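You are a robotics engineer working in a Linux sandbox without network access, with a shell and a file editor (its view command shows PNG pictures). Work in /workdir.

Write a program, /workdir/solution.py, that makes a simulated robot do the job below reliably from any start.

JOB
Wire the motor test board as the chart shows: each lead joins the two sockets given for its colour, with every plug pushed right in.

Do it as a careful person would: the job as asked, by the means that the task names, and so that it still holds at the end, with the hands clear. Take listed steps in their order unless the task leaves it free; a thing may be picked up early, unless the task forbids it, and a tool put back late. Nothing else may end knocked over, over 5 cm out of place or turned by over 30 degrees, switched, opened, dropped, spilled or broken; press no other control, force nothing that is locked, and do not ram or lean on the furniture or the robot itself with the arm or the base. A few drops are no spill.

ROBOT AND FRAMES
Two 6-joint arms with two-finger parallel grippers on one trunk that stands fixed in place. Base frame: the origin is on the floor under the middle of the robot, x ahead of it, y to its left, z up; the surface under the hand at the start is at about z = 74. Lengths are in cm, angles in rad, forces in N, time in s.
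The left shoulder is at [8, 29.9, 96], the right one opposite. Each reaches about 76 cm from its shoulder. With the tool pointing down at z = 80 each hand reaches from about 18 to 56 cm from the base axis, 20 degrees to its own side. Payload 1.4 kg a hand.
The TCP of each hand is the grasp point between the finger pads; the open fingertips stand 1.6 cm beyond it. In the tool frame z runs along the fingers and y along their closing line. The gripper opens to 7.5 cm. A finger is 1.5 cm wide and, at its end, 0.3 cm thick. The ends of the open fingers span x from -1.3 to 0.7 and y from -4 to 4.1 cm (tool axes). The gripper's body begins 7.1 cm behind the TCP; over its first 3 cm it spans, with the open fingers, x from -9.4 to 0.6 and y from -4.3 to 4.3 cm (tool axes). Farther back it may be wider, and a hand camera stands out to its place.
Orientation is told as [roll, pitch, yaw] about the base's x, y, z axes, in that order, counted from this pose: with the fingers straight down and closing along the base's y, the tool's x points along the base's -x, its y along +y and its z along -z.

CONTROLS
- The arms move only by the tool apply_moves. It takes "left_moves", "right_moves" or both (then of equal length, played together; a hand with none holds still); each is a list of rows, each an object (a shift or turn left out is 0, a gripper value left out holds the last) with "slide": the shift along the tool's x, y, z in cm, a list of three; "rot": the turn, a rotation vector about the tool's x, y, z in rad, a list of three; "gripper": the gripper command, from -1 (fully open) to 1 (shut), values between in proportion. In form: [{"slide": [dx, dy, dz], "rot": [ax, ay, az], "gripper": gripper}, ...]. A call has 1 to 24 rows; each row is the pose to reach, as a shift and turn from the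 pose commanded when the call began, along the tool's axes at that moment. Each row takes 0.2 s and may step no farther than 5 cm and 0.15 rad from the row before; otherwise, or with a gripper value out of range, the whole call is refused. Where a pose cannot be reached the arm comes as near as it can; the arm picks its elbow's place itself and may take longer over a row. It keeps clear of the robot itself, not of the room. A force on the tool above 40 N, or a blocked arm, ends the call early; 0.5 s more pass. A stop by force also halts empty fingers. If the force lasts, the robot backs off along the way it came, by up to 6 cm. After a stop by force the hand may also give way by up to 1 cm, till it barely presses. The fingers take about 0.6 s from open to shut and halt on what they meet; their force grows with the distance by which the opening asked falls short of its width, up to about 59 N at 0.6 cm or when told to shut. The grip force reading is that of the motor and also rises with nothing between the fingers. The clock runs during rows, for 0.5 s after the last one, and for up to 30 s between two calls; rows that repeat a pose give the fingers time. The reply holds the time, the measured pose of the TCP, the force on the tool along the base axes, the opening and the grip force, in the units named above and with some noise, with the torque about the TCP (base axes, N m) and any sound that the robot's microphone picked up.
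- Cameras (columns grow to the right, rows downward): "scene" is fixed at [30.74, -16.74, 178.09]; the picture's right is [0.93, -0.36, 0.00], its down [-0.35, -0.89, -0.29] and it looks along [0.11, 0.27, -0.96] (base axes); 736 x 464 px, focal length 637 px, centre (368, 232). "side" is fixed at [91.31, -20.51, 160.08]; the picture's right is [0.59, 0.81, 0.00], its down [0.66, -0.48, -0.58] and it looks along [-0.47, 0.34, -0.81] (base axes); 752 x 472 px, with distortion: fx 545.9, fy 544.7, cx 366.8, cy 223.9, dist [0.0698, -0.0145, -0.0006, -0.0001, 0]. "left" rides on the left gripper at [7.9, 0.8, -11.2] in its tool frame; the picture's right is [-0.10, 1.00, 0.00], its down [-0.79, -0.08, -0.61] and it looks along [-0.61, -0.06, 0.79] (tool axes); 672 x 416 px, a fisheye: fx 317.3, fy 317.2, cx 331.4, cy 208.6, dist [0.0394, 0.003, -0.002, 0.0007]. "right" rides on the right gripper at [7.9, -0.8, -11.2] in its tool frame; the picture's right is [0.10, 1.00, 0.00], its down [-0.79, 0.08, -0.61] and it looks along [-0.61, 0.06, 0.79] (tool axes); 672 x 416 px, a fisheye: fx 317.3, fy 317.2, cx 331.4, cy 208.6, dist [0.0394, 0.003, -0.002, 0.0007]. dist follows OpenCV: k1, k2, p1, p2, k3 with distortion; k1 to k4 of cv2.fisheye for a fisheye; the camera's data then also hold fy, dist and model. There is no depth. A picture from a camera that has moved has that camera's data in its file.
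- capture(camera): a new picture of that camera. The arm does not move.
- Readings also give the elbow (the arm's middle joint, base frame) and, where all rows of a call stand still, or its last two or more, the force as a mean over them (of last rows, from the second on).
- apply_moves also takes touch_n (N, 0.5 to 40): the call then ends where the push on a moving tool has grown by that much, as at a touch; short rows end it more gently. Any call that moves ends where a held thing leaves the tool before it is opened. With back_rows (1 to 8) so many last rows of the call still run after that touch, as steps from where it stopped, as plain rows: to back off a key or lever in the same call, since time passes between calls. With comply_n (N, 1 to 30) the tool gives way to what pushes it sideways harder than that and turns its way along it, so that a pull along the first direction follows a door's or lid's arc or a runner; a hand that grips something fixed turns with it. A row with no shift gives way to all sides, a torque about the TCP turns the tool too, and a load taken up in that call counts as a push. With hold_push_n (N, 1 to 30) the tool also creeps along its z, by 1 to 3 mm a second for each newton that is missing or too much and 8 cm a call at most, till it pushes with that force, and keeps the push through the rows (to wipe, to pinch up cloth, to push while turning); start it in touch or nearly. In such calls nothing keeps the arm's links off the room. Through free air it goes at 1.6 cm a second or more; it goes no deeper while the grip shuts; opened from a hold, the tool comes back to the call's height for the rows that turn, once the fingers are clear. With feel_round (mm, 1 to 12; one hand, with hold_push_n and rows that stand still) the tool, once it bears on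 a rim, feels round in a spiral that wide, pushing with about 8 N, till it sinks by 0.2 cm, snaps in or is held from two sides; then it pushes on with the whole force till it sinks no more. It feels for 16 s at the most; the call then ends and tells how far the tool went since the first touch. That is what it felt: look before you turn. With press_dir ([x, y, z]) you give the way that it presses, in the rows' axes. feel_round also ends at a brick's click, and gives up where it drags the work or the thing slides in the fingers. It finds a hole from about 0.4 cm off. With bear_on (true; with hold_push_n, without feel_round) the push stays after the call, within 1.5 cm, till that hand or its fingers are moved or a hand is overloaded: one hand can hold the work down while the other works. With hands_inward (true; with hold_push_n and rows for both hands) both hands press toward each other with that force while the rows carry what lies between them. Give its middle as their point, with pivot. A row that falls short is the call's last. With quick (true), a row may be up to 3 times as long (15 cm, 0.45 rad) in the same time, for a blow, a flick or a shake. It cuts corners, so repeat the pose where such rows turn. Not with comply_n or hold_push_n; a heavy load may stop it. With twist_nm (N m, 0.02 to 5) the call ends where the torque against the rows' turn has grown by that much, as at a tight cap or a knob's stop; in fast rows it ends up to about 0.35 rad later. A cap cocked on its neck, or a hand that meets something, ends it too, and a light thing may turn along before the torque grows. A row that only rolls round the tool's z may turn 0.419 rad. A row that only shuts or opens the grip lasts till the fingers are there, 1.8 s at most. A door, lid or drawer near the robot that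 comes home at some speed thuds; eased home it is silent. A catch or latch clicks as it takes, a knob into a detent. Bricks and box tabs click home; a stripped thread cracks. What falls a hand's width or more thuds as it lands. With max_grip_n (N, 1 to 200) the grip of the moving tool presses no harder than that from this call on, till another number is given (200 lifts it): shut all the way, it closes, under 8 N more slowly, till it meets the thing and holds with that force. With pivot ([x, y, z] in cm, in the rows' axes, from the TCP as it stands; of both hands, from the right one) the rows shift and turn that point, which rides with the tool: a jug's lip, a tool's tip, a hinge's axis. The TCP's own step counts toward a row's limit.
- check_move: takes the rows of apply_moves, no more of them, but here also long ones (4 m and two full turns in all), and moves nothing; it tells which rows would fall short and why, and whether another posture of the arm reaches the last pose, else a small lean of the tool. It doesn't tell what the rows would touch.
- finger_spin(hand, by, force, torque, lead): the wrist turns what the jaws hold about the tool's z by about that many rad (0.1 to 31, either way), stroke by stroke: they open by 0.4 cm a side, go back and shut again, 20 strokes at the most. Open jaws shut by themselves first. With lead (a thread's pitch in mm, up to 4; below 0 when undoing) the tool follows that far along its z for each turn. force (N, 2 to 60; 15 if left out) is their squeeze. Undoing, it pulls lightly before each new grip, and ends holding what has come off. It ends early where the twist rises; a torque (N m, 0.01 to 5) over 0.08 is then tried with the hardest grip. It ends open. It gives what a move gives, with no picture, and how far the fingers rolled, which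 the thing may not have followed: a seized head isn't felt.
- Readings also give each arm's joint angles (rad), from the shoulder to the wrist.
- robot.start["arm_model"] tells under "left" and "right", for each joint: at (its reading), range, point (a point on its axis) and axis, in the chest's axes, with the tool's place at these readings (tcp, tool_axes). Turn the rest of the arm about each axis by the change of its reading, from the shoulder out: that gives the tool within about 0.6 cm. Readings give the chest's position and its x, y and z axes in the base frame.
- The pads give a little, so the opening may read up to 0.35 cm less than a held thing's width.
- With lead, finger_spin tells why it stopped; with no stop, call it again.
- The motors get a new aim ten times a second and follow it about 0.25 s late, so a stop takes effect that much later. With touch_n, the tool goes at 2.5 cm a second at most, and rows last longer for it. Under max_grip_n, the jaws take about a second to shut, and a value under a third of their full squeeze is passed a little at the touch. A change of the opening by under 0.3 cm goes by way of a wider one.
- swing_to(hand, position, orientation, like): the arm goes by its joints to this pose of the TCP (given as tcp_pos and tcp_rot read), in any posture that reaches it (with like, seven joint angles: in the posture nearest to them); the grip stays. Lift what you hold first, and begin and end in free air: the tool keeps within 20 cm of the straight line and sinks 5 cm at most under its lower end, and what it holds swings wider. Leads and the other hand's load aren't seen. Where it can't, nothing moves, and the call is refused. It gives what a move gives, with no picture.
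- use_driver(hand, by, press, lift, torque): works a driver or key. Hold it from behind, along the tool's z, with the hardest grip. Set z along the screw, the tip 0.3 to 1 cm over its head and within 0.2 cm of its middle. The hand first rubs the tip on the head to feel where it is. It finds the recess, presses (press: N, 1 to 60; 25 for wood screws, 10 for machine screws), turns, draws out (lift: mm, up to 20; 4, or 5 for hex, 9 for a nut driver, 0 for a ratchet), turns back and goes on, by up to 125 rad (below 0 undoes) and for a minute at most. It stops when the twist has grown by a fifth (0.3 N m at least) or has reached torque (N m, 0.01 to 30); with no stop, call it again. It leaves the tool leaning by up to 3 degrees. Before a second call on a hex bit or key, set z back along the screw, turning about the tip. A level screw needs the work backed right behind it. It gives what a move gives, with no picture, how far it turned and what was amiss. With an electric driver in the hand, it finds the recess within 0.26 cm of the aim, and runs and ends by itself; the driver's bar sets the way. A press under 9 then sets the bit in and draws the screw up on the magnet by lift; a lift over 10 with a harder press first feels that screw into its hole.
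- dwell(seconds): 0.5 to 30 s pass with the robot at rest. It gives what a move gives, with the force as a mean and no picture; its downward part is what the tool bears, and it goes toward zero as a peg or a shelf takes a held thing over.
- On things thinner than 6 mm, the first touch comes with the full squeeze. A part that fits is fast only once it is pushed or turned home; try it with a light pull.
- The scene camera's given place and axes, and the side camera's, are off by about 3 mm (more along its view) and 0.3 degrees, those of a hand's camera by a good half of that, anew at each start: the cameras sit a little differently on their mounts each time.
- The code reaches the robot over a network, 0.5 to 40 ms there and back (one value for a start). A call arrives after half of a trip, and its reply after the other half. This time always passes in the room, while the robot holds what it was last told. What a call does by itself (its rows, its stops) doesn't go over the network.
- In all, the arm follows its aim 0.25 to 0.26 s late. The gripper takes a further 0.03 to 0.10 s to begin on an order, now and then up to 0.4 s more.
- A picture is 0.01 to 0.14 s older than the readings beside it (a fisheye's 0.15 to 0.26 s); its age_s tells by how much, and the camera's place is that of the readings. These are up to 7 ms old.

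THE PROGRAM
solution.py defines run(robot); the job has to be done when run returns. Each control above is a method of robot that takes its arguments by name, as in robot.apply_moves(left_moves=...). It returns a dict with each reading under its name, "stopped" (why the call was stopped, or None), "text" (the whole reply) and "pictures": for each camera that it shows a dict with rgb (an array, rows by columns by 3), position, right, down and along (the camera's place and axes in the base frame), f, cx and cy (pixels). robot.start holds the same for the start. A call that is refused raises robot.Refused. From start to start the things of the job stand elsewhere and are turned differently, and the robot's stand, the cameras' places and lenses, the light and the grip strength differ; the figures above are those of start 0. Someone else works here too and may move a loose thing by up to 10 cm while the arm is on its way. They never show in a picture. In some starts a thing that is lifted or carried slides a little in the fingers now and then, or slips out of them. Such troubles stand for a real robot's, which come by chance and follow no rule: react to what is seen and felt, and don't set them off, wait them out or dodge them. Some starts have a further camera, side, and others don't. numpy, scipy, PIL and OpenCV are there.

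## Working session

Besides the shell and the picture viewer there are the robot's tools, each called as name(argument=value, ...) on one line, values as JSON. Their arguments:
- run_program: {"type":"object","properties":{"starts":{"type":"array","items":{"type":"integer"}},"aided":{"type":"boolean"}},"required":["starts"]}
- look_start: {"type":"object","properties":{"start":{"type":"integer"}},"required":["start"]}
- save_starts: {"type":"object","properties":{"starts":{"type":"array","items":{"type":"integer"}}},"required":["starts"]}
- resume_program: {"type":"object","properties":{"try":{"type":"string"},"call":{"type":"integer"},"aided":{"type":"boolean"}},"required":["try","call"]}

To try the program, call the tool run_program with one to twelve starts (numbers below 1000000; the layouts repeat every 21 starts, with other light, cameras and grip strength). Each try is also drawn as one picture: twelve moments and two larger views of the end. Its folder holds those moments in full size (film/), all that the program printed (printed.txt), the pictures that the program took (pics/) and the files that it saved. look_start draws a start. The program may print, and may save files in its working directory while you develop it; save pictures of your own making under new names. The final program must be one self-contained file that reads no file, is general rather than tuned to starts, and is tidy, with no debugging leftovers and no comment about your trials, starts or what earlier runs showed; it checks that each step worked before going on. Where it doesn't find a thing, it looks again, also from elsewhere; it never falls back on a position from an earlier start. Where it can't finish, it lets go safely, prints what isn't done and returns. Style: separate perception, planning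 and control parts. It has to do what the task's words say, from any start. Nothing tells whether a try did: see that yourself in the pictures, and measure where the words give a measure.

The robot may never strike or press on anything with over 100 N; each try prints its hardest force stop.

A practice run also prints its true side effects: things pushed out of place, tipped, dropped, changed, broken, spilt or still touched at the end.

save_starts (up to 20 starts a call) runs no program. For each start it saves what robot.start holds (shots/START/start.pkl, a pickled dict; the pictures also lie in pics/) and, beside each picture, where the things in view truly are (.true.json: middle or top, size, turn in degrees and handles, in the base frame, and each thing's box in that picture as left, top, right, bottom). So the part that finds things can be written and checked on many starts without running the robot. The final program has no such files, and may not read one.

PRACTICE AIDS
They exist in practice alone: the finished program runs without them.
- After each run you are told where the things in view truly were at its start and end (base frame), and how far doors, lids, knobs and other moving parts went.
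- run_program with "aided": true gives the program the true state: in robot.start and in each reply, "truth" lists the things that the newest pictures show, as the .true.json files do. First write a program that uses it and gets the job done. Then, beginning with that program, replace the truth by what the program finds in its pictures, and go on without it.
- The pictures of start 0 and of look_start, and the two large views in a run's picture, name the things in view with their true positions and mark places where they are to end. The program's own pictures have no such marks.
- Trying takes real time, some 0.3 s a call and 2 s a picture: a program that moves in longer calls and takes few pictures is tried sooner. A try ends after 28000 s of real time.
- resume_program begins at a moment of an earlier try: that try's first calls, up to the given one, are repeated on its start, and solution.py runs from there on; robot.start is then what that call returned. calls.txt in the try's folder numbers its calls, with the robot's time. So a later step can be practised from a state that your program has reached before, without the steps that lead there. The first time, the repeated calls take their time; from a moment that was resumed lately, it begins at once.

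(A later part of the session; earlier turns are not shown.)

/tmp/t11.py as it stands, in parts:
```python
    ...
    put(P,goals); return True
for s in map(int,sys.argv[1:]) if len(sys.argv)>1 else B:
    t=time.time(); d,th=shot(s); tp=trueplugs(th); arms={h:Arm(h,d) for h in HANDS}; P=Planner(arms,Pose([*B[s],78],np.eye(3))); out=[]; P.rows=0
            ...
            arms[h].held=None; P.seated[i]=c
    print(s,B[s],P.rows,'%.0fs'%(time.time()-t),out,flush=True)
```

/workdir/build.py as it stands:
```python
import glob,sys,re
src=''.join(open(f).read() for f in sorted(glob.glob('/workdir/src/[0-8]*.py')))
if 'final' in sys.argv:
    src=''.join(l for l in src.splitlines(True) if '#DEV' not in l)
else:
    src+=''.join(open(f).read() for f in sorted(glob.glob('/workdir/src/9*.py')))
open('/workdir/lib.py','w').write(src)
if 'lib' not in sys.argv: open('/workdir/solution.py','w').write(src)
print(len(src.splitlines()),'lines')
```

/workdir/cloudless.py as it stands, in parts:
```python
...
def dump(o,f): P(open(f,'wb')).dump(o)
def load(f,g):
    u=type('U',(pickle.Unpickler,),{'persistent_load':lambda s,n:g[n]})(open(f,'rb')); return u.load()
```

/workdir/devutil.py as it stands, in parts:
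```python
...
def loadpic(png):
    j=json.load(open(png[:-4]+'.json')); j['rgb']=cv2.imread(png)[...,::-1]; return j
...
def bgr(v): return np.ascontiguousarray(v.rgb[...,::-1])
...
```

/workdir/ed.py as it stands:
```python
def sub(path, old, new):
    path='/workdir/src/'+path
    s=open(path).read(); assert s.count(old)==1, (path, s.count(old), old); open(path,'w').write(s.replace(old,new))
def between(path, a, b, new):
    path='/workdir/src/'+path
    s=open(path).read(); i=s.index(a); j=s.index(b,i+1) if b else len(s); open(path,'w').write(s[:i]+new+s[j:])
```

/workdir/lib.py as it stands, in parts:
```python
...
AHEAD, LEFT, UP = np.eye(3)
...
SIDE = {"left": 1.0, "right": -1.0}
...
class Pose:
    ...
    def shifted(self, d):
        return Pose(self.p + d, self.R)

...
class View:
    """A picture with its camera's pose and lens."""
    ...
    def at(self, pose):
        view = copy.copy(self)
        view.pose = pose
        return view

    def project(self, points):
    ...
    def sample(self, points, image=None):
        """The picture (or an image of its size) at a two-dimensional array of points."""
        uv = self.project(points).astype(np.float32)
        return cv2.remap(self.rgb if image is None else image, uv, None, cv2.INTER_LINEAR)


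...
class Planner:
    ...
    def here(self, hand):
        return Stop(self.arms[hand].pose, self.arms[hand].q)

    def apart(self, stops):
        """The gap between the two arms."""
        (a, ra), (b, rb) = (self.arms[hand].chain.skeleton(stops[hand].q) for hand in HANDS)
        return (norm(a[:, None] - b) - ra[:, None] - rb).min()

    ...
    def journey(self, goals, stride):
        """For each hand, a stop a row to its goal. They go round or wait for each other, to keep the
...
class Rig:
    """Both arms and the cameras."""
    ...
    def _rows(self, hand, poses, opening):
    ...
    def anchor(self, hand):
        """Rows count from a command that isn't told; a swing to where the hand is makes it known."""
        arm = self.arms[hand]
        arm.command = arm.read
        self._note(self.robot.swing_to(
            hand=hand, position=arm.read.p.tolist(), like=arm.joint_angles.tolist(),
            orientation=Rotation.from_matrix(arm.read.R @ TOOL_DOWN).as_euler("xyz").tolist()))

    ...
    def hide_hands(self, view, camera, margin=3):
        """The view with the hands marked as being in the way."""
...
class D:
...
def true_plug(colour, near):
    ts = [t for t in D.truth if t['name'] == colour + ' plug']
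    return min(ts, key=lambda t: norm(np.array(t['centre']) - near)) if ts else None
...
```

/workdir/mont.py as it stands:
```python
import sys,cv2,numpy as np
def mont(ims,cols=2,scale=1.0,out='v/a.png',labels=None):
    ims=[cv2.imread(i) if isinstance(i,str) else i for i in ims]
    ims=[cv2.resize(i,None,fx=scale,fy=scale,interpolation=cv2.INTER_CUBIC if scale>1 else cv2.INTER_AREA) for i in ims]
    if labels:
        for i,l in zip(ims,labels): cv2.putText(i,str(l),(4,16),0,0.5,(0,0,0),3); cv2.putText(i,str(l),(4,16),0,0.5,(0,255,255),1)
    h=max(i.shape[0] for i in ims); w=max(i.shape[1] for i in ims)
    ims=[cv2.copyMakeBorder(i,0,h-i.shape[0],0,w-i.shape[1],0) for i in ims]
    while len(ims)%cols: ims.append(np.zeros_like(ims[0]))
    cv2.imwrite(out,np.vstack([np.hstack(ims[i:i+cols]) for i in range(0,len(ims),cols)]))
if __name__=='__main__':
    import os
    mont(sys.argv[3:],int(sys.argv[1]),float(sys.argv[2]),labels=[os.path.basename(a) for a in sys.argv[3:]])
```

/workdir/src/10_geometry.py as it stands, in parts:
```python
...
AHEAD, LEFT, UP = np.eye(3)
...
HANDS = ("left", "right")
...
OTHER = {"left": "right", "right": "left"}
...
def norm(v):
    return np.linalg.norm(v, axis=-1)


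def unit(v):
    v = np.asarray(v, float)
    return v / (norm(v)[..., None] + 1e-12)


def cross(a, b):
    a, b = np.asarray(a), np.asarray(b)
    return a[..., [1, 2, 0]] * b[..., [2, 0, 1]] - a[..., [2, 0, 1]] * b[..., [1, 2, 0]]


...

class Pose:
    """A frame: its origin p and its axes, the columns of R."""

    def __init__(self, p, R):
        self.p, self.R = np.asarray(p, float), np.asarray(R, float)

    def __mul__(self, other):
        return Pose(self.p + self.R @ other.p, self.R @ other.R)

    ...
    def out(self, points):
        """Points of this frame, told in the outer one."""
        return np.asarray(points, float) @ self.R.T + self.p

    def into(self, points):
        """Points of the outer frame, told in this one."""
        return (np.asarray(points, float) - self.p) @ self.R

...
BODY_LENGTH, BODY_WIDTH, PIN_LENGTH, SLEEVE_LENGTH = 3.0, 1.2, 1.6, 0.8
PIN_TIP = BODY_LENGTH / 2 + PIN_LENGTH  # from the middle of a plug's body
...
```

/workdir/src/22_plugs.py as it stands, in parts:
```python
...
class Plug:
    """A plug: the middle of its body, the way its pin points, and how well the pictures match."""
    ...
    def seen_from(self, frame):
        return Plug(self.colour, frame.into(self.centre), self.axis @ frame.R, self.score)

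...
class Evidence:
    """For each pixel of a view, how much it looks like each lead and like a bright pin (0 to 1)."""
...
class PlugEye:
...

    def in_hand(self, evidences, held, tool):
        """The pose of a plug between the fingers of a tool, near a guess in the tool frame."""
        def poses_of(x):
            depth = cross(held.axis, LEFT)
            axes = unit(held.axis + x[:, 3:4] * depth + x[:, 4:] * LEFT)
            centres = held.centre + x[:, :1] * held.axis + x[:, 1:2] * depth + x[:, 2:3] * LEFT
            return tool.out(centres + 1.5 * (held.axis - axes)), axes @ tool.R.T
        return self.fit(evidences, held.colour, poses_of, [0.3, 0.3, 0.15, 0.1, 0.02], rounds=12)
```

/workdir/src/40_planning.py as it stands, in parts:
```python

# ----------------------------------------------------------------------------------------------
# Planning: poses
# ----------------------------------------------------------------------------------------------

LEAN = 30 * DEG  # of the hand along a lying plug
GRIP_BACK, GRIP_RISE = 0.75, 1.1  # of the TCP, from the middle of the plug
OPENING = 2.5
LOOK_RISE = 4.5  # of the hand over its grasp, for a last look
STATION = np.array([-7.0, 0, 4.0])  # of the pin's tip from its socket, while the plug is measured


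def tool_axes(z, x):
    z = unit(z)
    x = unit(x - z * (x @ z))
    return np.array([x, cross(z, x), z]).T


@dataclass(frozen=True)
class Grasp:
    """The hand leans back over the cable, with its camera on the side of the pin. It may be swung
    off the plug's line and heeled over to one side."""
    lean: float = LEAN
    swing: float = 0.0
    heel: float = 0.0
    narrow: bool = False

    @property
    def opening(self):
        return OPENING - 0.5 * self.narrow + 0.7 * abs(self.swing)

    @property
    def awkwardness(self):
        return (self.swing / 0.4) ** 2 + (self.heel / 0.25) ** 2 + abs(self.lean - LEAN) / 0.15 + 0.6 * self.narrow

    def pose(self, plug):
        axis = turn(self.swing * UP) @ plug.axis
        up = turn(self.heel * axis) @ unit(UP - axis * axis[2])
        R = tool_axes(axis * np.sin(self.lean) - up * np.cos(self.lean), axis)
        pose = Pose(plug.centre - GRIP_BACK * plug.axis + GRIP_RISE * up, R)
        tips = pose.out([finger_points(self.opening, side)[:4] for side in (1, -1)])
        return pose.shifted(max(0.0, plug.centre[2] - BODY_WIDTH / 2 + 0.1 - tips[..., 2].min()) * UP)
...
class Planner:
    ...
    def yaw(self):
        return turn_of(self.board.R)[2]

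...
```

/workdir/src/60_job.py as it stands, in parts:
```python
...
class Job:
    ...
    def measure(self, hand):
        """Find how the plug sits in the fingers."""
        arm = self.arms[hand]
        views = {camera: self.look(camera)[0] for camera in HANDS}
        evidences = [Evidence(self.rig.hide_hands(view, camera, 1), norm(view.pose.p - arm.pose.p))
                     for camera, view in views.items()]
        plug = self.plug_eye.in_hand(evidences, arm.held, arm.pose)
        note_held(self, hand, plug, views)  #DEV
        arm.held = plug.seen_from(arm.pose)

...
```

View /workdir/v/a.png

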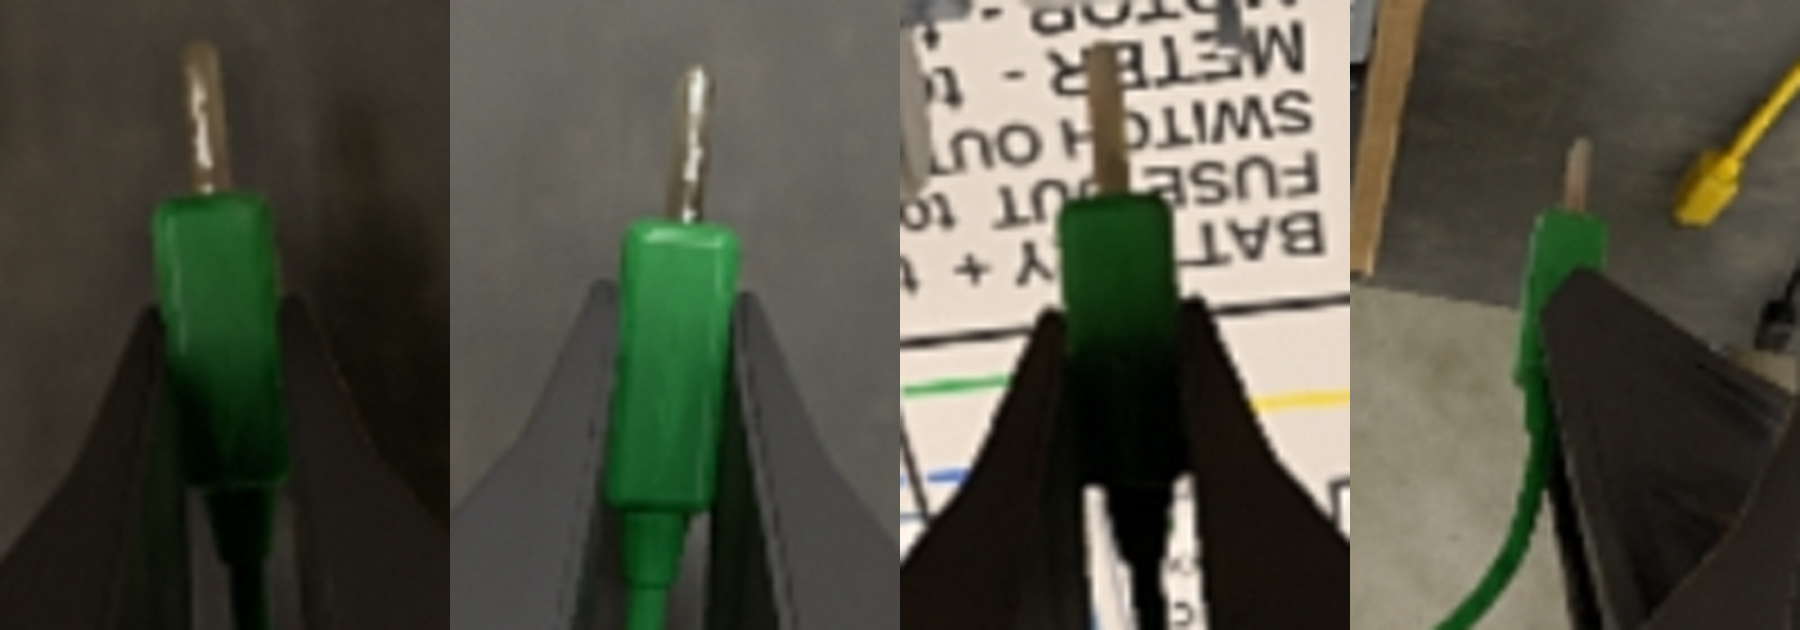

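```bash
cd /workdir; python3 - <<'E'
from ed import *
between('22_plugs.py','\n    def in_hand(',None,'')
open('src/23_outline.py','w').write('''

# ----------------------------------------------------------------------------------------------
# Perception: a plug's outline, for one that is held or stands in a socket
# ----------------------------------------------------------------------------------------------

def outline(sight):
    """Stretches of a plug's outline, as seen along this line of its own frame (x along the pin, y and
    z through the flats): their ends, and their outward normals."""
    rounding, stretches = 0.12, []
    core = np.array([BODY_LENGTH, BODY_WIDTH, BODY_WIDTH]) / 2 - rounding
    for edge, half, pieces in zip(np.eye(3), core, (3, 2, 2)):
        for normal in np.outer((1, -1), unit(cross(edge, sight))):
            middle = np.sign(normal) * core * (1 - edge) + rounding * normal
            marks = middle + np.outer(np.linspace(-half, half, pieces + 1), edge)
            stretches += [(a, b, normal) for a, b in zip(marks, marks[1:])]
    side, slant = unit(cross(AHEAD, sight)), sight[0] / norm(sight[1:])
    root, collar = BODY_LENGTH / 2 + 0.1 + 0.6 * max(slant, 0), BODY_LENGTH / 2 + 0.1 - 0.6 * min(slant, 0)
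    for normal in (side, -side):
        marks = np.outer(np.linspace(root, PIN_TIP - 0.15, 3), AHEAD) + 0.2 * normal
        stretches += [(a, b, normal) for a, b in zip(marks, marks[1:])]
        stretches.append((0.31 * normal - collar * AHEAD,
                          0.24 * normal - (BODY_LENGTH / 2 + SLEEVE_LENGTH) * AHEAD, normal))
    forward = unit(AHEAD - sight * sight[0])
    tip = (PIN_TIP - 0.2) * AHEAD + 0.18 * forward
    return np.array(stretches + [(tip - 0.12 * side, tip + 0.12 * side, forward)])


class OutlineView:
    """Tells how well a view shows edges along the outline of a plug near a given frame."""

    SAMPLES = 5

    def __init__(self, view, frame):
        self.view = view
        a, b, normals = outline(unit(-frame.into(view.pose.p))).transpose(1, 0, 2)
        self.points = a[:, None] + (b - a)[:, None] * ((np.arange(self.SAMPLES) + 0.5) / self.SAMPLES)[:, None]
        first, last, beside = (view.project(frame.out(p)) for p in (a, b, a + 0.1 * normals))
        across = unit((last - first) @ [[0, 1], [-1, 0]])
        self.normals = (across * np.sign(((beside - first) * across).sum(1))[:, None]).astype(np.float32)
        self.weights = norm(last - first)
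        self.level = np.log(view.rgb.astype(np.float32) + 20)
        self.visible = cv2.blur((~view.hidden).astype(np.float32), (3, 3))
        self._slopes = {}

    def slopes(self, blur):
        if blur not in self._slopes:
            smooth = cv2.GaussianBlur(self.level, (0, 0), blur)
            self._slopes[blur] = [cv2.Sobel(smooth, -1, *way) * (self.visible * np.hypot(blur, 0.8) / 3.2)[..., None]
                                  for way in ((1, 0), (0, 1))]
        return self._slopes[blur]

    def strengths(self, origins, axes, blur):
        """For each pose and stretch, how clear an edge there is (0 to 1)."""
        points = origins[:, None] + self.points.reshape(-1, 3) @ axes.transpose(0, 2, 1)
        uv = self.view.project(points).astype(np.float32)
        dx, dy = (cv2.remap(slope, uv, None, cv2.INTER_LINEAR).reshape(len(uv), -1, self.SAMPLES, 3).mean(2)
                  for slope in self.slopes(blur))
        nx, ny = self.normals.T[..., None]
        step = np.maximum(norm(dx * nx + dy * ny) - 0.5 * norm(dx * ny - dy * nx), 0)
        return step / (step + 0.5)

    def in_view(self, frame):
        return self.view.sample(frame.out(self.points), self.visible).mean(1)


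def fit_outline(views, guess, tool, spread):
    """The pose of a plug whose flats lie along a tool's y. The guess is told in the tool's frame; the
    spread is how far off it may be, along the plug, across the fingers' gap and along it (cm), and in
    pitch and yaw."""
    frame = tool * Pose(guess.centre, np.roll(tool_axes(guess.axis, LEFT), 1, axis=1))
    eyes, spread = [OutlineView(view, frame) for view in views], np.array(spread)
    scale = [np.maximum(eye.in_view(frame) @ eye.weights, 30) for eye in eyes]

    def poses_of(x):
        R = Rotation.from_rotvec(np.c_[0 * x[:, 0], x[:, 3:]]).as_matrix()
        return frame.out(x[:, :3] + 1.2 * (AHEAD - R[..., 0])), frame.R @ R

    def matches(x, blur):
        return np.array([eye.strengths(*poses_of(x), blur) @ eye.weights / s for eye, s in zip(eyes, scale)])
    random = np.random.default_rng(0)
    best = np.zeros((1, 5))
    for step, blur, count in ((1, 2.0, 3000), (0.4, 2.0, 900), (0.25, 1.3, 900), (0.15, 1.3, 600), (0.1, 0.7, 600),
                              (0.06, 0.7, 400), (0.03, 0.7, 400), (0.015, 0.7, 400)):
        trials = np.vstack([best, best[random.integers(len(best), size=count)]
                            + random.normal(size=(count, 5)) * spread * step])
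        value = matches(trials, blur).mean(0) - 0.015 * np.log1p((trials / spread) ** 2).sum(1)
        best = trials[np.argsort(-value)[:count // 25]]
    (origin,), (axes,) = poses_of(best[:1])
    plug = Plug(guess.colour, origin, axes[:, 0], float(matches(best[:1], 0.7).min()))
    plug.parts, plug.dev = matches(best[:1], 0.7)[:, 0], (eyes, Pose(origin, axes))  #DEV
    return plug
''')
s=open('src/40_planning.py').read()
i=s.index('def tool_axes'); j=s.index('@dataclass(frozen=True)')
ta=s[i:j]; open('src/40_planning.py','w').write(s[:i]+s[j:])
sub('10_geometry.py','class Pose:',ta.replace('(z, x):\n','(z, x):\n    """Axes with this z, and x as near as can be to the one given."""\n')+'class Pose:')
between('60_job.py','        evidences = [Evidence(self.rig.hide_hands(view, camera, 1)','        note_held','''        views[hand].hidden = np.zeros_like(views[hand].hidden)
        views[OTHER[hand]] = self.rig.hide_hands(views[OTHER[hand]], OTHER[hand], 1)
        plug = fit_outline(list(views.values()), arm.held, arm.pose, (0.3, 0.15, 0.3, 0.1, 0.01))
''')
E
cat >> devutil.py <<'E'
class FakeArm: pass
def looks(run):
    "each look of a run: dict with view (as fixed), hand, arms, truth"
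    d=glob.glob(f'/workdir/runs/{run}*')[0]; L=pickle.load(open(d+'/log.pkl','rb'))
    files=[f for f in sorted(glob.glob(d+'/pics/*.png'),key=lambda f:int(os.path.basename(f).split('_')[0])) if not os.path.basename(f).startswith('000')]
    caps=[e[1] for e in L if e[0]=='call' and e[2]=='capture']; fn=dict(zip(caps,files[-len(caps):] if len(files)>len(caps) else files)); out={}
    for e in L:
        if e[0]=='look' and e[1] in fn:
            _,n,hand,pose,fixed,arms,seated,board,truth=e; A={}
            for h,(p,R,o,held,q,rp,rR) in arms.items():
                a=FakeArm(); a.pose=Pose(p,R); a.opening=o; a.held=held and Plug(*held); a.q=q; a.read=Pose(rp,rR); A[h]=a
            out[n]=dict(n=n,file=fn[n],hand=hand,pose=Pose(*pose),fixed=fixed,arms=A,seated=seated,board=Pose(*board),truth=truth)
    return L,out
def viewof(k,margin=3,arms=None):
    v=View(loadpic(k['file'])).at(k['pose']); r=FakeArm(); r.arms=arms or k['arms']
    return v if margin is None else Rig.hide_hands(r,v,k['hand'],margin)
def draw_outline(plug,k=4,w=45,h=65):
    eyes,fr=plug.dev; ims=[]
    for e in eyes:
        c=e.view.project(fr.out([.5,0,0])).astype(int); im=bgr(e.view).copy(); im[e.view.hidden]=im[e.view.hidden]*.8+(40,0,0)
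        im=cv2.copyMakeBorder(im,h,h,w,w,0)[max(c[1],0):c[1]+2*h,max(c[0],0):c[0]+2*w]; im=cv2.resize((255*(im/255)**.7).astype(np.uint8),None,fx=k,fy=k,interpolation=cv2.INTER_CUBIC)
        for u in e.view.project(fr.out(e.points.reshape(-1,3))): cv2.circle(im,tuple(((u-c+(w,h)+.5)*k-.5).round().astype(int).tolist()),1,(255,0,255),-1)
        ims.append(im)
    return ims
E
python3 build.py; cat > /tmp/held.py <<'E'
import sys; sys.path.insert(0,'/workdir')
from devutil import *
ims=[]
for run in sys.argv[1:]:
  L,K=looks(run)
  for e in L:
    if e[0]!='held': continue
    _,n,hand,pic,_=e; ks={h:K[pic[h]] for h in HANDS}; arms=K[n]['arms']; arm=arms[hand]
    views=[viewof(ks[hand],None),viewof(ks[OTHER[hand]],1,arms)]; t=time.time()
    p=fit_outline(views,arm.held,arm.pose,(0.3,0.15,0.3,0.1,0.01)); h=p.seen_from(arm.pose); D.truth=K[n]['truth']; tr=true_plug(p.colour,p.centre)
    b=K[n]['board']; off=b.p-np.r_[np.round((b.p[0]-4.5)/5)*5+4.5,np.round((b.p[1]-1.5)/5)*5+1.5,78]
    print(run,n,hand,p.colour,p.parts,'dtip',h.tip-arm.held.tip,'axis',h.axis,'tilt %.1f'%np.degrees(np.arccos(-p.axis[2])),tr and (p.centre+.4*p.axis-off-tr['centre'],tr['tilt']),'%.1fs'%(time.time()-t))
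    ims+=draw_outline(p,3)
mont(ims,min(len(ims),8),1 if len(ims)<25 else .75)
E
python3 /tmp/held.py 013
```

```text
1439 lines
013 24 left green [0.569 0.501] dtip [ 0.089 -0.065  0.115] axis [0.866 0.001 0.501] tilt 1.1 (array([ 0.075, -0.014, -0.071]), 2) 0.3s
```

View /workdir/v/a.png

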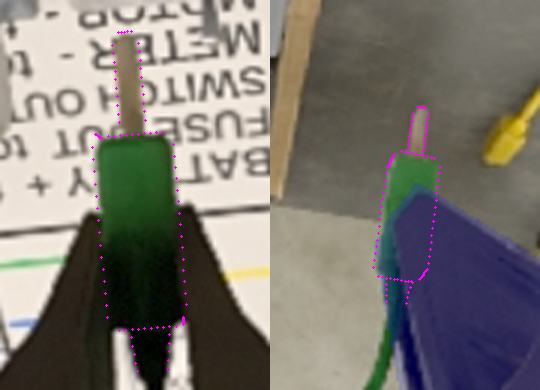

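run_program(starts=[0,1], aided=true)

```text
start 0: the program ran to its end; ended at 30 s after 22 calls; force stops 0; side effects: rig green lead a is still touched; picture: runs/014_start0/film.png
truly, at the start (base frame, cm): blue test lead middle [30.0, 13.4, 74.3]; blue plug middle [31.4, 32.3, 74.6], turned -92.0 degrees; blue plug middle [28.5, -5.6, 74.6], turned -152.0 degrees; red test lead middle [33.9, 7.3, 74.3]; red plug middle [33.6, 26.2, 74.6], turned -66.0 degrees; red plug middle [32.8, -11.7, 74.6], turned -111.0 degrees; black test lead middle [37.7, 16.9, 74.3]; black plug middle [35.5, 35.8, 74.6], turned -68.0 degrees; black plug middle [39.0, -2.0, 74.6], turned -84.0 degrees; yellow test lead middle [40.7, 6.6, 74.3]; yellow plug middle [41.3, 25.6, 74.6], turned -89.0 degrees; yellow plug middle [39.7, -12.4, 74.6], turned -101.0 degrees; green test lead middle [45.6, 3.8, 74.3]; green plug middle [45.5, 22.8, 74.6], turned -62.0 degrees; green plug middle [45.4, -15.2, 74.6], turned -92.0 degrees; brown mailer left front ear middle [32.3, -35.9, 74.1], turned to -0.0 degrees (shut 90.0, open 0.0)
truly, at the end (base frame, cm): blue test lead middle [30.0, 13.4, 74.3]; blue plug middle [31.4, 32.3, 74.6], turned -92.0 degrees; blue plug middle [28.5, -5.6, 74.6], turned -152.0 degrees; red test lead middle [33.9, 7.3, 74.3]; red plug middle [33.6, 26.2, 74.6], turned -66.0 degrees; red plug middle [32.8, -11.7, 74.6], turned -111.0 degrees; black test lead middle [37.7, 16.9, 74.3]; black plug middle [35.5, 35.8, 74.6], turned -68.0 degrees; black plug middle [39.0, -2.0, 74.6], turned -84.0 degrees; yellow test lead middle [40.7, 6.6, 74.3]; yellow plug middle [41.3, 25.6, 74.6], turned -89.0 degrees; yellow plug middle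 [39.7, -12.4, 74.6], turned -101.0 degrees; green test lead middle [45.5, 2.5, 75.8]; green plug middle [45.2, 21.1, 77.3], turned 87.0 degrees; green plug middle [45.4, -16.3, 74.6], turned -151.0 degrees; brown mailer left inner wall middle [41.3, -28.1, 74.1], turned to 0.0 degrees (shut 90.0, open 0.0)
truly, parts that move: brown mailer left front ear turns from 90 (shut) to 0 (open) degrees: -0 at the start, -0 to -0 on the way, -0 at the end; brown mailer left inner wall turns from 90 (shut) to 0 (open) degrees: 0 at the start, 0 to 0 on the way, 0 at the end; toggle switch turns from -18 (shut) to 18 (open) degrees: -18 at the start, -18 to -18 on the way, -18 at the end
[0 t0 r1] board board=[54.89 11.31 78.  ] support=[34, 34]
[2 t3 r2] checkpoint
[4 t6 r6] look left n=25 d=[ 0.48 -0.06 -0.14] a=[ 0.11 -1.91 -2.17]
[5 t6 r8] look right n=24 d=[ 0.54 -0.45 -0.26] a=[-0.53  0.84 -2.14]
[5 t6 r8] found red [ 33.2 -11.4  74.7]h-96 s0.88 e[ 0.4 -0.1  0.1] | [34.1 25.7 74.6]h92 s0.87 e[ 0.4 -0.1  0. ] | [37.6 40.1 74.7]h2 s0.50 e[ 4.4 14.   0.1]
[5 t6 r8] found yellow [ 40.1 -12.2  74.6]h-95 s0.85 e[ 0.3 -0.2  0. ] | [41.7 25.  74.6]h87 s0.83 e[ 0.4 -0.2  0. ]
[5 t6 r9] found green [ 45.8 -15.   74.6]h-89 s0.84 e[ 0.4 -0.2  0. ] | [45.9 22.1 74.6]h89 s0.83 e[ 0.4 -0.3  0. ] | [ 45.4 -13.9  75.2]h-98 s0.44 e[-0.   0.9  0.7]
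[5 t6 r9] found blue [31.9 31.7 74.6]h85 s0.83 e[ 0.5 -0.2  0. ] | [28.9 -5.3 74.7]h-95 s0.75 e[ 0.4 -0.1  0.1]
[5 t6 r9] found black [36.  35.1 74.6]h101 s0.59 e[ 0.4 -0.3  0. ] | [39.3 -1.7 74.6]h-85 s0.56 e[ 0.4 -0.1  0. ] | [ 41.6 -24.2  74.6]h174 s0.33 e[  2.2 -22.1   0. ] | [28.1 36.7 75.1]h-81 s0.33 e[-7.3  0.5  0.6]
[7 t12 r14] close green [45.9 22.2 74.6]h90 s0.87 e[ 0.4 -0.2  0. ] | [45.6 20.5 74.7]h-102 s0.31 e[ 0.1 -2.7  0.1]
[10 t16 r16] grasp angles=[30.  0.  0.] error=[ 0.04 -0.06 -0.05  0.   -0.   -0.01]
[12 t18 r18] held opening=1.09 centre=[ 0.18 -0.    1.32] axis=[ 0.86 -0.    0.5 ]
   ! 14 apply_moves None ['right hand out of reach, approached as far as the arm can: row 9 (row 9: the arm would meet the other arm; short by 1.1 cm and 0.087 rad)']
[15 t21 r26] look right NOFIX
[15 t21 r26] close green [ 45.7 -16.1  74.6]h-90 s0.85 e[ 0.3 -0.2  0.1] | [ 45.6 -15.7  74.9]h-92 s0.62 e[0.2 0.2 0.3]
[20 t28 r33] grasp angles=[30.  0.  0.] error=[ 0.63  0.26  0.59 -0.05  0.    0.03]
[22 t30 r35] held opening=0.0 centre=[-0.21  0.    1.89] axis=[0.84 0.   0.55]
Traceback (most recent call last):
  File "solution.py", line 1437, in run
    else: _run(spy)
          ~~~~^^^^^
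  File "solution.py", line 1378, in run
    Job(robot).do()
    ~~~~~~~~~~~~~^^
  File "solution.py", line 1366, in do
    self.pick(hand, plug)
    ~~~~~~~~~^^^^^^^^^^^^
  File "solution.py", line 1291, in pick
    raise Trouble(f"the fingers closed to {arm.opening:.1f} cm, which isn't a plug's width")
<run_path>.Trouble: the fingers closed to 0.0 cm, which isn't a plug's width
[22 t30 r35] end

start 1: the program ran to its end; ended at 158 s after 145 calls; force stops 0; side effects: rig green lead a is still touched; rig green lead b is still touched; picture: runs/014_start1/film.png
truly, at the start (base frame, cm): blue test lead middle [38.8, -6.4, 74.3]; blue plug middle [39.5, 12.6, 74.6], turned -90.0 degrees; blue plug middle [38.0, -25.4, 74.6], turned -150.0 degrees; red test lead middle [27.6, -3.4, 74.3]; red plug middle [27.6, 15.6, 74.6], turned -2.0 degrees; red plug middle [27.3, -22.4, 74.6], turned -163.0 degrees; black test lead middle [32.1, 1.1, 74.3]; black plug middle [32.7, 20.1, 74.6], turned -64.0 degrees; black plug middle [31.2, -17.9, 74.6], turned -94.0 degrees; yellow test lead middle [36.9, 3.1, 74.3]; yellow plug middle [37.5, 22.1, 74.6], turned 14.0 degrees; yellow plug middle [36.1, -15.9, 74.6], turned 169.0 degrees; green test lead middle [40.6, 2.1, 74.3]; green plug middle [41.4, 21.1, 74.6], turned -65.0 degrees; green plug middle [39.5, -16.9, 74.6], turned -95.0 degrees; toggle switch middle [55.5, 1.5, 79.3], turned to -18.0 degrees (shut -18.0, open 18.0)
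truly, at the end (base frame, cm): blue test lead middle [39.0, -6.6, 74.3]; blue plug middle [39.5, 12.4, 74.6], turned -98.0 degrees; blue plug middle [37.7, -25.5, 74.6], turned -96.0 degrees; red test lead middle [27.6, -3.4, 74.3]; red plug middle [27.6, 15.6, 74.6], turned -2.0 degrees; red plug middle [27.3, -22.4, 74.6], turned -163.0 degrees; black test lead middle [32.1, 1.1, 74.3]; black plug middle [32.7, 20.1, 74.6], turned -64.0 degrees; black plug middle [31.2, -17.9, 74.6], turned -94.0 degrees; yellow test lead middle [36.9, 3.1, 74.3]; yellow plug middle [37.5, 22.1, 74.6], turned 14.0 degrees; yellow plug middle [36.1, -15.9, 74.6], turned 169.0 degrees; green test lead middle [48.3, -7.2, 103.3]; green plug middle [51.1, -7.4, 110.7], turned 180.0 degrees; green plug middle [39.9, -9.0, 89.6], turned 109.0 degrees; toggle switch middle [55.5, 1.5, 79.3], turned to -18.0 degrees (shut -18.0, open 18.0)
truly, parts that move: toggle switch turns from -18 (shut) to 18 (open) degrees: -18 at the start, -18 to -18 on the way, -18 at the end; brown mailer left inner wall turns from 90 (shut) to 0 (open) degrees: 0 at the start, 0 to 0 on the way, 0 at the end
moves None ["left hand out of reach, approached as far as the arm can: row 15 (row 15: the arm can't take that pose from this posture; short by 0.8 cm and 0.0 rad)"]
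   ! 135 apply_moves None ["left hand out of reach, approached as far as the arm can: row 1 (row 1: the arm can't take that pose from this posture; short by 0.5 cm and 0.0 rad)"]
   ! 136 apply_moves None ["left hand out of reach, approached as far as the arm can: row 1 (row 1: the arm can't take that pose from this posture; short by 0.5 cm and 0.0 rad)"]
   ! 137 apply_moves None ["left hand out of reach, approached as far as the arm can: row 1 (row 1: the arm can't take that pose from this posture; short by 0.5 cm and 0.0 rad)"]
   ! 138 apply_moves None ["left hand out of reach, approached as far as the arm can: row 1 (row 1: the arm can't take that pose from this posture; short by 0.6 cm and 0.0 rad)"]
   ! 139 apply_moves None ["left hand out of reach, approached as far as the arm can: row 1 (row 1: the arm can't take that pose from this posture; short by 0.5 cm and 0.0 rad)"]
   ! 140 apply_moves None ["left hand out of reach, approached as far as the arm can: row 1 (row 1: the arm can't take that pose from this posture; short by 0.4 cm and 0.0 rad)"]
[140 t153 r316] push force=2 depth=-27.56 heard= tip=[ 2.04 -6.95 27.63]
   ! 141 apply_moves None ["left hand out of reach, approached as far as the arm can: row 1 (row 1: the arm can't take that pose from this posture; short by 0.5 cm and 0.0 rad)"]
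   ! 142 apply_moves None ["left hand out of reach, approached as far as the arm can: row 1 (row 1: the arm can't take that pose from this posture; short by 0.5 cm and 0.0 rad)"]
[142 t154 r321] push force=4 depth=-27.73 heard= tip=[ 1.91 -6.9  27.8 ]
[143 t155 r324] push force=6 depth=-27.3 heard= tip=[ 1.34 -6.5  27.37]
   ! 145 apply_moves None ["left hand out of reach, approached as far as the arm can: row 2 (row 2: the arm can't take that pose from this posture; short by 0.9 cm and 0.0 rad)"]
Traceback (most recent call last):
  File "solution.py", line 1437, in run
    else: _run(spy)
          ~~~~^^^^^
  File "solution.py", line 1378, in run
    Job(robot).do()
    ~~~~~~~~~~~~~^^
  File "solution.py", line 1368, in do
    self.plug_in(hand, index)
    ~~~~~~~~~~~~^^^^^^^^^^^^^
  File "solution.py", line 1349, in plug_in
    raise Trouble(f"the {arm.held.colour} plug didn't go into {SOCKET_NAMES[index]}")
<run_path>.Trouble: the green plug didn't go into SWITCH OUT
[145 t158 r332] end
```

```bash
cd /workdir; head -50 runs/014_start1/printed.txt | cut -c1-260; python3 - <<'E'
from devutil import *
L,K=looks('014_start0')
for e in L:
    if e[0]=='call' and 13<e[1]<22 and e[2]=='apply_moves':
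        print(e[1],{h:(len(r),np.round(r[-1]['slide'],2),np.round(r[-1]['rot'],3)) for h,r in e[3].items()},e[4]['right_tcp_pos'],e[4]['right_tcp_rot'],e[4]['right_force'],e[4]['left_force'],e[4]['left_tcp_pos'],e[4]['left_tcp_rot'])
E
```

```text
[0 t0 r1] board board=[48.81  0.78 78.  ] support=[34, 22]
[2 t3 r2] checkpoint
[4 t4 r5] look left n=22 d=[-0.77 -0.96 -0.2 ] a=[ 0.52 -1.41 -2.64]
[5 t4 r6] look right n=21 d=[-0.87 -0.87 -0.01] a=[-0.1   0.33  2.9 ]
[5 t4 r7] found red [26.9 14.4 74.7]h89 s0.86 e[-0.7 -0.8  0.1] | [ 26.7 -22.7  74.6]h-90 s0.82 e[-0.6 -0.7  0. ]
[5 t4 r7] found yellow [ 35.5 -16.2  74.6]h-92 s0.89 e[-0.6 -0.7  0. ] | [36.8 20.9 74.7]h87 s0.83 e[-0.7 -0.8  0.1] | [36.5 20.2 75.1]h-102 s0.38 e[-1.1 -2.3  0.5]
[5 t4 r7] found green [ 38.9 -17.2  74.6]h-92 s0.86 e[-0.6 -0.7  0. ] | [40.7 19.9 74.6]h86 s0.80 e[-0.7 -0.8  0. ] | [40.3 19.2 75.2]h83 s0.50 e[-1.1 -1.5  0.6]
[5 t4 r8] found blue [ 37.4 -25.8  74.6]h-91 s0.86 e[-0.6 -0.8  0. ] | [38.8 11.4 74.6]h87 s0.85 e[-0.7 -0.8  0. ] | [38.6 10.9 75. ]h87 s0.61 e[-0.9 -1.3  0.4]
[5 t4 r8] found black [32.  18.9 74.6]h88 s0.75 e[-0.7 -0.8  0. ] | [ 30.5 -18.2  74.6]h-92 s0.61 e[-0.7 -0.7  0. ] | [21.8 26.4 74.7]h88 s0.42 e[-10.9   6.7   0.1] | [31.7 18.  75.1]h-93 s0.37 e[-1.  -2.5  0.5] | [ 30.4 -17.4  74.8]h-95 s0.35 e[-0.8  0.1  0.2
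[7 t11 r13] look left n=12 d=[ 0.01 -0.59 -0.29] a=[-0.22  0.62  0.36]
[7 t11 r13] close green [40.6 19.9 74.6]h87 s0.88 e[-0.8 -0.8  0. ]
[10 t14 r15] grasp angles=[30.  0.  0.] error=[-0.09  0.05 -0.02  0.    0.   -0.01]
[12 t16 r17] held opening=1.1 centre=[0.12 0.   1.26] axis=[ 0.86 -0.    0.5 ]
[15 t21 r27] look right n=10 d=[-0.35 -0.34 -0.41] a=[ 0.31  0.12 -0.14]
[15 t21 r28] close green [ 38.7 -18.5  74.7]h-93 s0.88 e[-0.7 -0.8  0.1] | [ 42.8 -29.2  74.8]h179 s0.28 e[  3.  -11.1   0.2]
[17 t22 r32] close green [ 38.6 -19.7  74.6]h-95 s0.89 e[-0.6 -0.8  0. ] | [ 37.1 -30.4  74.7]h-175 s0.28 e[ -2.5 -11.2   0.1]
[19 t24 r36] look right n=8 d=[ 0.03 -0.01  0.01] a=[ 0.   -0.05  0.02]
[19 t24 r36] close green [ 38.5 -21.3  74.6]h-97 s0.88 e[-0.7 -0.9  0. ] | [ 38.3 -31.8  74.8]h3 s0.28 e[ -0.4 -11.    0.2]
[21 t26 r39] look right NOFIX
[21 t26 r40] close green [ 38.5 -21.3  74.6]h-97 s0.88 e[-0.7 -0.9  0. ] | [ 35.2 -33.3  74.7]h3 s0.28 e[ -3.5 -12.5   0.1]
[24 t30 r45] grasp angles=[30.  0.  0.] error=[-0.03 -0.09  0.24 -0.   -0.    0.  ]
[26 t32 r49] held opening=1.09 centre=[-0.26 -0.    1.45] axis=[0.86 0.   0.51]
[27 t32 r50] look right n=7 d=[ 0.08 -0.17 -0.  ] a=[ 0.07  0.03 -0.25]
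[29 t37 r60] look left n=30 d=[0.17 0.59 0.28] a=[ 1.37 -0.19  0.49]
[30 t37 r63] inhand left s=0.46 parts=[0.46 0.58] dtip=[-0.01  0.08  0.08] tip=[2.79 0.08 2.9 ] pitch=30.02 tilt=1.49 truth=(array([-0.71, -0.73,  0.01]), 2)
   ! 31 apply_moves None ['left hand out of reach, approached as far as the arm can: row 3 (row 3: the arm would meet the other arm; short by 0.4 cm and 0.0 rad)']
   ! 33 apply_moves None ['left hand out of reach, approached as far as the arm can: row 1 (row 1: the arm would meet the other arm; short by 1.1 cm and 0.0 rad)']
   ! 34 apply_moves None ['left hand out of reach, approached as far as the arm can: row 1 (row 1: the arm would meet the other arm; short by 0.9 cm and 0.0 rad)']
   ! 35 apply_moves None ['left hand out of reach, approached as far as the arm can: row 1 (row 1: the arm would meet the other arm; short by 1.1 cm and 0.0 rad)']
   ! 36 apply_moves None ['left hand out of reach, approached as far as the arm can: row 1 (row 1: the arm would meet the other arm; short by 1.0 cm and 0.0 rad)']
   ! 37 apply_moves None ['left hand out of reach, approached as far as the arm can: row 1 (row 1: the arm would meet the other arm; short by 1.1 cm and 0.0 rad)']
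   ! 38 apply_moves None ['left hand out of reach, approached as far as the arm can: row 1 (row 1: the arm would meet the other arm; short by 1.0 cm and 0.0 rad)']
[39 t44 r74] tip 5 est=[-2.25  0.24  2.79] truth=([47.2, -0.4, 83.5], 0)
   ! 40 apply_moves None ['left hand out of reach, approached as far as the arm can: row 1 (row 1: the arm would meet the other arm; short by 1.0 cm and 0.0 rad)']
   ! 41 apply_moves None ['left hand out of reach, approached as far as the arm can: row 1 (row 1: the arm would meet the other arm; short by 1.1 cm and 0.0 rad)']
   ! 42 apply_moves None ['left hand out of reach, approached as far as the arm can: row 1 (row 1: the arm would meet the other arm; short by 1.0 cm and 0.0 rad)']
   ! 43 apply_moves None ['left hand out of reach, approached as far as the arm can: row 1 (row 1: the arm would meet the other arm; short by 1.0 cm and 0.0 rad)']
   ! 44 apply_moves None ['left hand out of reach, approached as far as the arm can: row 1 (row 1: the arm would meet the other arm; short by 1.1 cm and 0.0 rad)']
[45 t48 r81] tip 5 est=[-2.24  0.24  2.79] truth=([47.2, -0.4, 83.5], 0)
   ! 46 apply_moves None ['left hand out of reach, approached as far as the arm can: row 1 (row 1: the arm would meet the other arm; short by 1.0 cm and 0.0 rad)']
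   ! 47 apply_moves None ['left hand out of reach, approached as far as the arm can: row 1 (row 1: the arm would meet the other arm; short by 1.1 cm and 0.0 rad)']
   ! 48 apply_moves None ['left hand out of reach, approached as far as the arm can: row 1 (row 1: the arm would meet the other arm; short by 1.1 cm and 0.0 rad)']
   ! 49 apply_moves None ['left hand out of reach, approached as far as the arm can: row 1 (row 1: the arm would meet the other arm; short by 1.0 cm and 0.0 rad)']
   ! 50 apply_moves None ['left hand out of reach, approached as far as the arm can: row 1 (row 1: the arm would meet the other arm; short by 1.0 cm and 0.0 rad)']
[51 t52 r87] tip 5 est=[-2.23  0.24  2.79] truth=([47.3, -0.4, 83.5], 0)
   ! 52 apply_moves None ['left hand out of reach, approached as far as the arm can: row 1 (row 1: the arm would meet the other arm; short by 1.1 cm and 0.0 rad)']
   ! 53 apply_moves None ['left hand out of reach, approached as far as the arm can: row 1 (row 1: the arm would meet the other arm; short by 1.1 cm and 0.0 rad)']
   ! 54 apply_moves None ['left hand out of reach, approached as far as the arm can: row 1 (row 1: the arm would meet the other arm; short by 1.2 cm and 0.0 rad)']
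   ! 55 apply_moves None ['left hand out of reach, approached as far as the arm can: row 1 (row 1: the arm would meet the other arm; short by 1.1 cm and 0.0 rad)']
   ! 56 apply_moves None ['left hand out of reach, approached as far as the arm can: row 1 (row 1: the arm would meet the other arm; short by 1.2 cm and 0.0 rad)']
14 {'left_moves': (17, array([-0.41, -0.18, -1.31]), array([ 0.013, -0.43 ,  0.006])), 'right_moves': (17, array([-10.92, -10.23,  16.95]), array([ 0.374,  0.42 , -1.592]))} [40.43, -9.7, 87.58] [-0.202, 0.199, 0.883] [-0.2, -1.2, -0.1] [1.4, -2.5, -1.6] [45.0, 20.56, 78.87] [-0.033, 0.274, -1.536]
16 {'right_moves': (10, array([ 0.14, -4.7 , 11.44]), array([ 0.046,  0.23 , -0.7  ]))} [44.37, -15.81, 77.69] [0.016, 0.506, 1.604] [0.0, 0.1, -0.5] [1.6, -0.8, -1.1] [44.99, 20.57, 78.87] [-0.033, 0.274, -1.536]
17 {'right_moves': (2, array([ 0.42, -1.35, -0.27]), array([ 0., -0.,  0.]))} [45.77, -16.0, 78.13] [0.012, 0.508, 1.604] [0.6, 0.4, -0.6] [1.1, -0.3, -0.1] [44.99, 20.57, 78.88] [-0.033, 0.274, -1.536]
18 {'right_moves': (2, array([-0.84, -0.58, -0.27]), array([ 0., -0., -0.]))} [46.35, -15.12, 77.95] [0.012, 0.51, 1.606] [-1.6, -1.9, 0.7] [1.3, -0.4, 0.0] [44.99, 20.57, 78.88] [-0.033, 0.274, -1.536]
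19 {'right_moves': (3, array([-1.56, -0.12,  1.27]), array([ 0., -0.,  0.]))} [46.31, -14.78, 76.85] [0.019, 0.532, 1.617] [-2.1, -0.7, 4.9] [1.2, -1.1, 0.1] [44.99, 20.57, 78.88] [-0.033, 0.274, -1.536]
20 {'right_moves': (2, array([-0.76,  0.42,  0.65]), array([ 0., -0.,  0.]))} [46.22, -14.78, 76.68] [0.009, 0.567, 1.632] [-1.5, 0.3, 11.3] [0.1, -1.1, -0.6] [44.99, 20.57, 78.88] [-0.033, 0.274, -1.536]
21 {'right_moves': (2, array([0., 0., 0.]), array([ 0., -0., -0.]))} [45.77, -14.92, 76.67] [0.028, 0.574, 1.641] [0.7, 3.1, 10.5] [1.0, -0.7, -0.3] [44.99, 20.57, 78.88] [-0.033, 0.274, -1.536]
```

View /workdir/runs/014_start0/film.png

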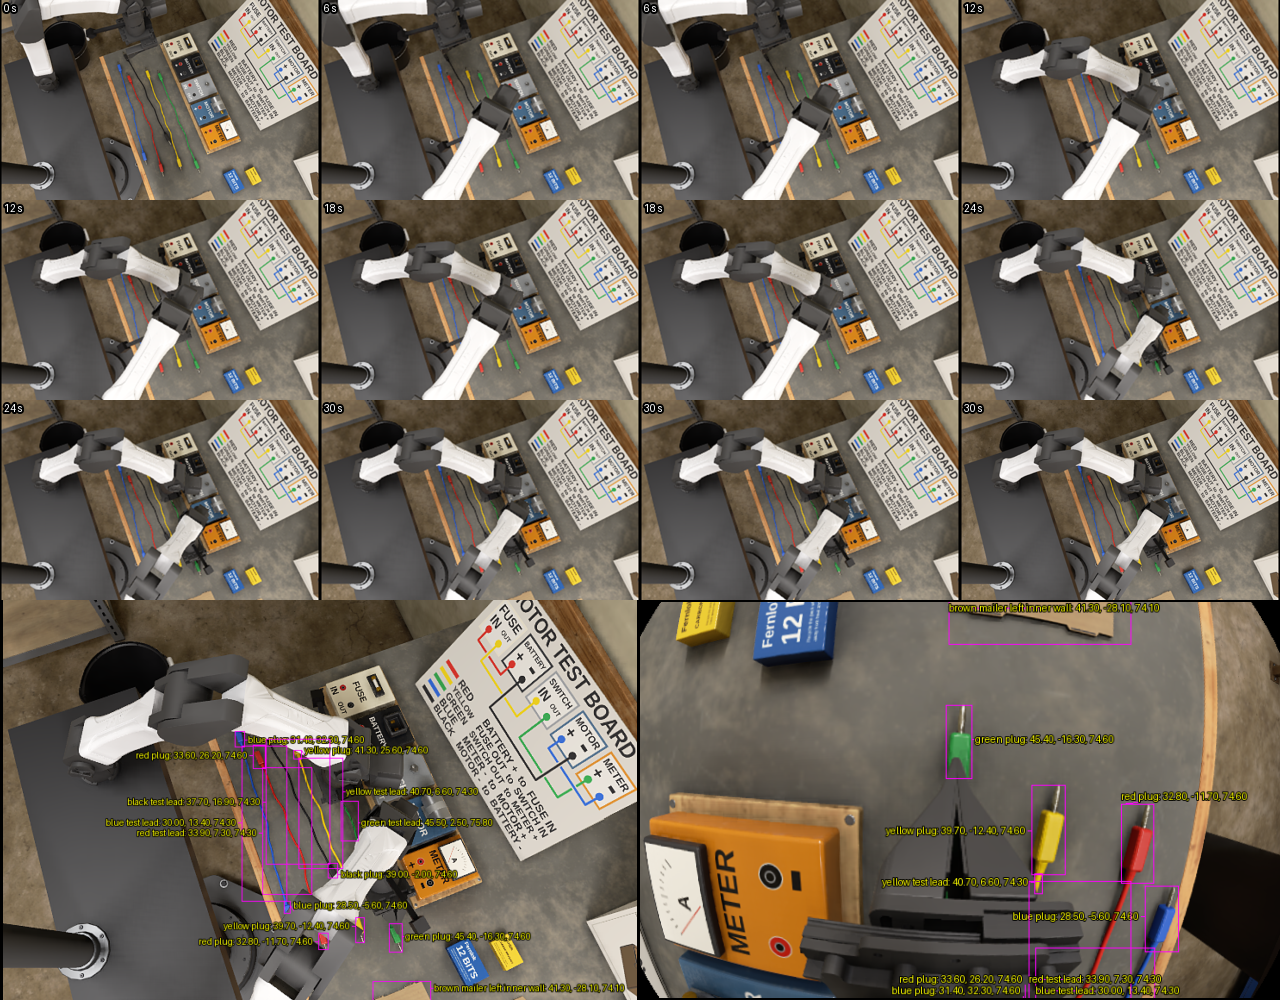

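```bash
cd /workdir; cat > /tmp/gen.py <<'E'
import sys; sys.path.insert(0,'/workdir')
from devutil import *
exec(open('/tmp/t11.py').read().split('def put')[0].split('import *')[1])
C=[]
def put(P,goals):
    for h,s in goals.items(): a=P.arms[h]; a.q=s.q; a.read=s.pose
def go(P,goals,tag,out):
    w=P.journey(goals,3.0)
    if w:
        ms=[{h:(w[h][i] if h in w else P.here(h)) for h in HANDS} for i in range(len(next(iter(w.values()))))]
        for m in (min(ms,key=P.apart),ms[-1],ms[len(ms)//2]): C.append((tag.split()[-1],P.apart(m),{h:(m[h].pose.p,m[h].pose.R) for h in HANDS}))
    put(P,goals); return True
exec('for s in map'+open('/tmp/t11.py').read().split('for s in map')[1].replace('print(','(').replace(',flush=True',''))
C=[c for c in C if c[1]<8]; import random; random.seed(0); random.shuffle(C); print(len(C)); pickle.dump(C[:400],open('/workdir/v/probe.pkl','wb'))
E
python3 /tmp/gen.py; cat > solution.py <<'E'
import sys; sys.path.insert(0,'/workdir')
from devutil import *
import re
def run(robot):
    rig=Rig(robot)
    for h in HANDS: rig.anchor(h)
    C=pickle.load(open('/workdir/v/probe.pkl','rb')); out=[]; t0=time.time()
    for k,(tag,gap,m) in enumerate(C):
        P={h:Pose(*m[h]) for h in HANDS}; d=np.r_[np.linspace(5,-5,21)]
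        tr={h:[P[h].shifted(SIDE[h]*x*LEFT+z*UP) for x,z in [(12,8),(9,0),(7,0)]+[(x,0) for x in d]] for h in HANDS}
        r=robot.check_move(**{h+'_moves':rig._rows(h,tr[h],None) for h in HANDS})
        out.append((tag,{h:[(p.p,p.R) for p in tr[h]] for h in HANDS},r['text']))
        if k<3: print(time.time()-t0,r['text'][:600],[a for a in r])
        if time.time()-t0>400: break
    print(len(out)); pickle.dump(out,open('/workdir/v/probed.pkl','wb')); pickle.dump(out,open('probed.pkl','wb'))
E
```

```text
1094
```

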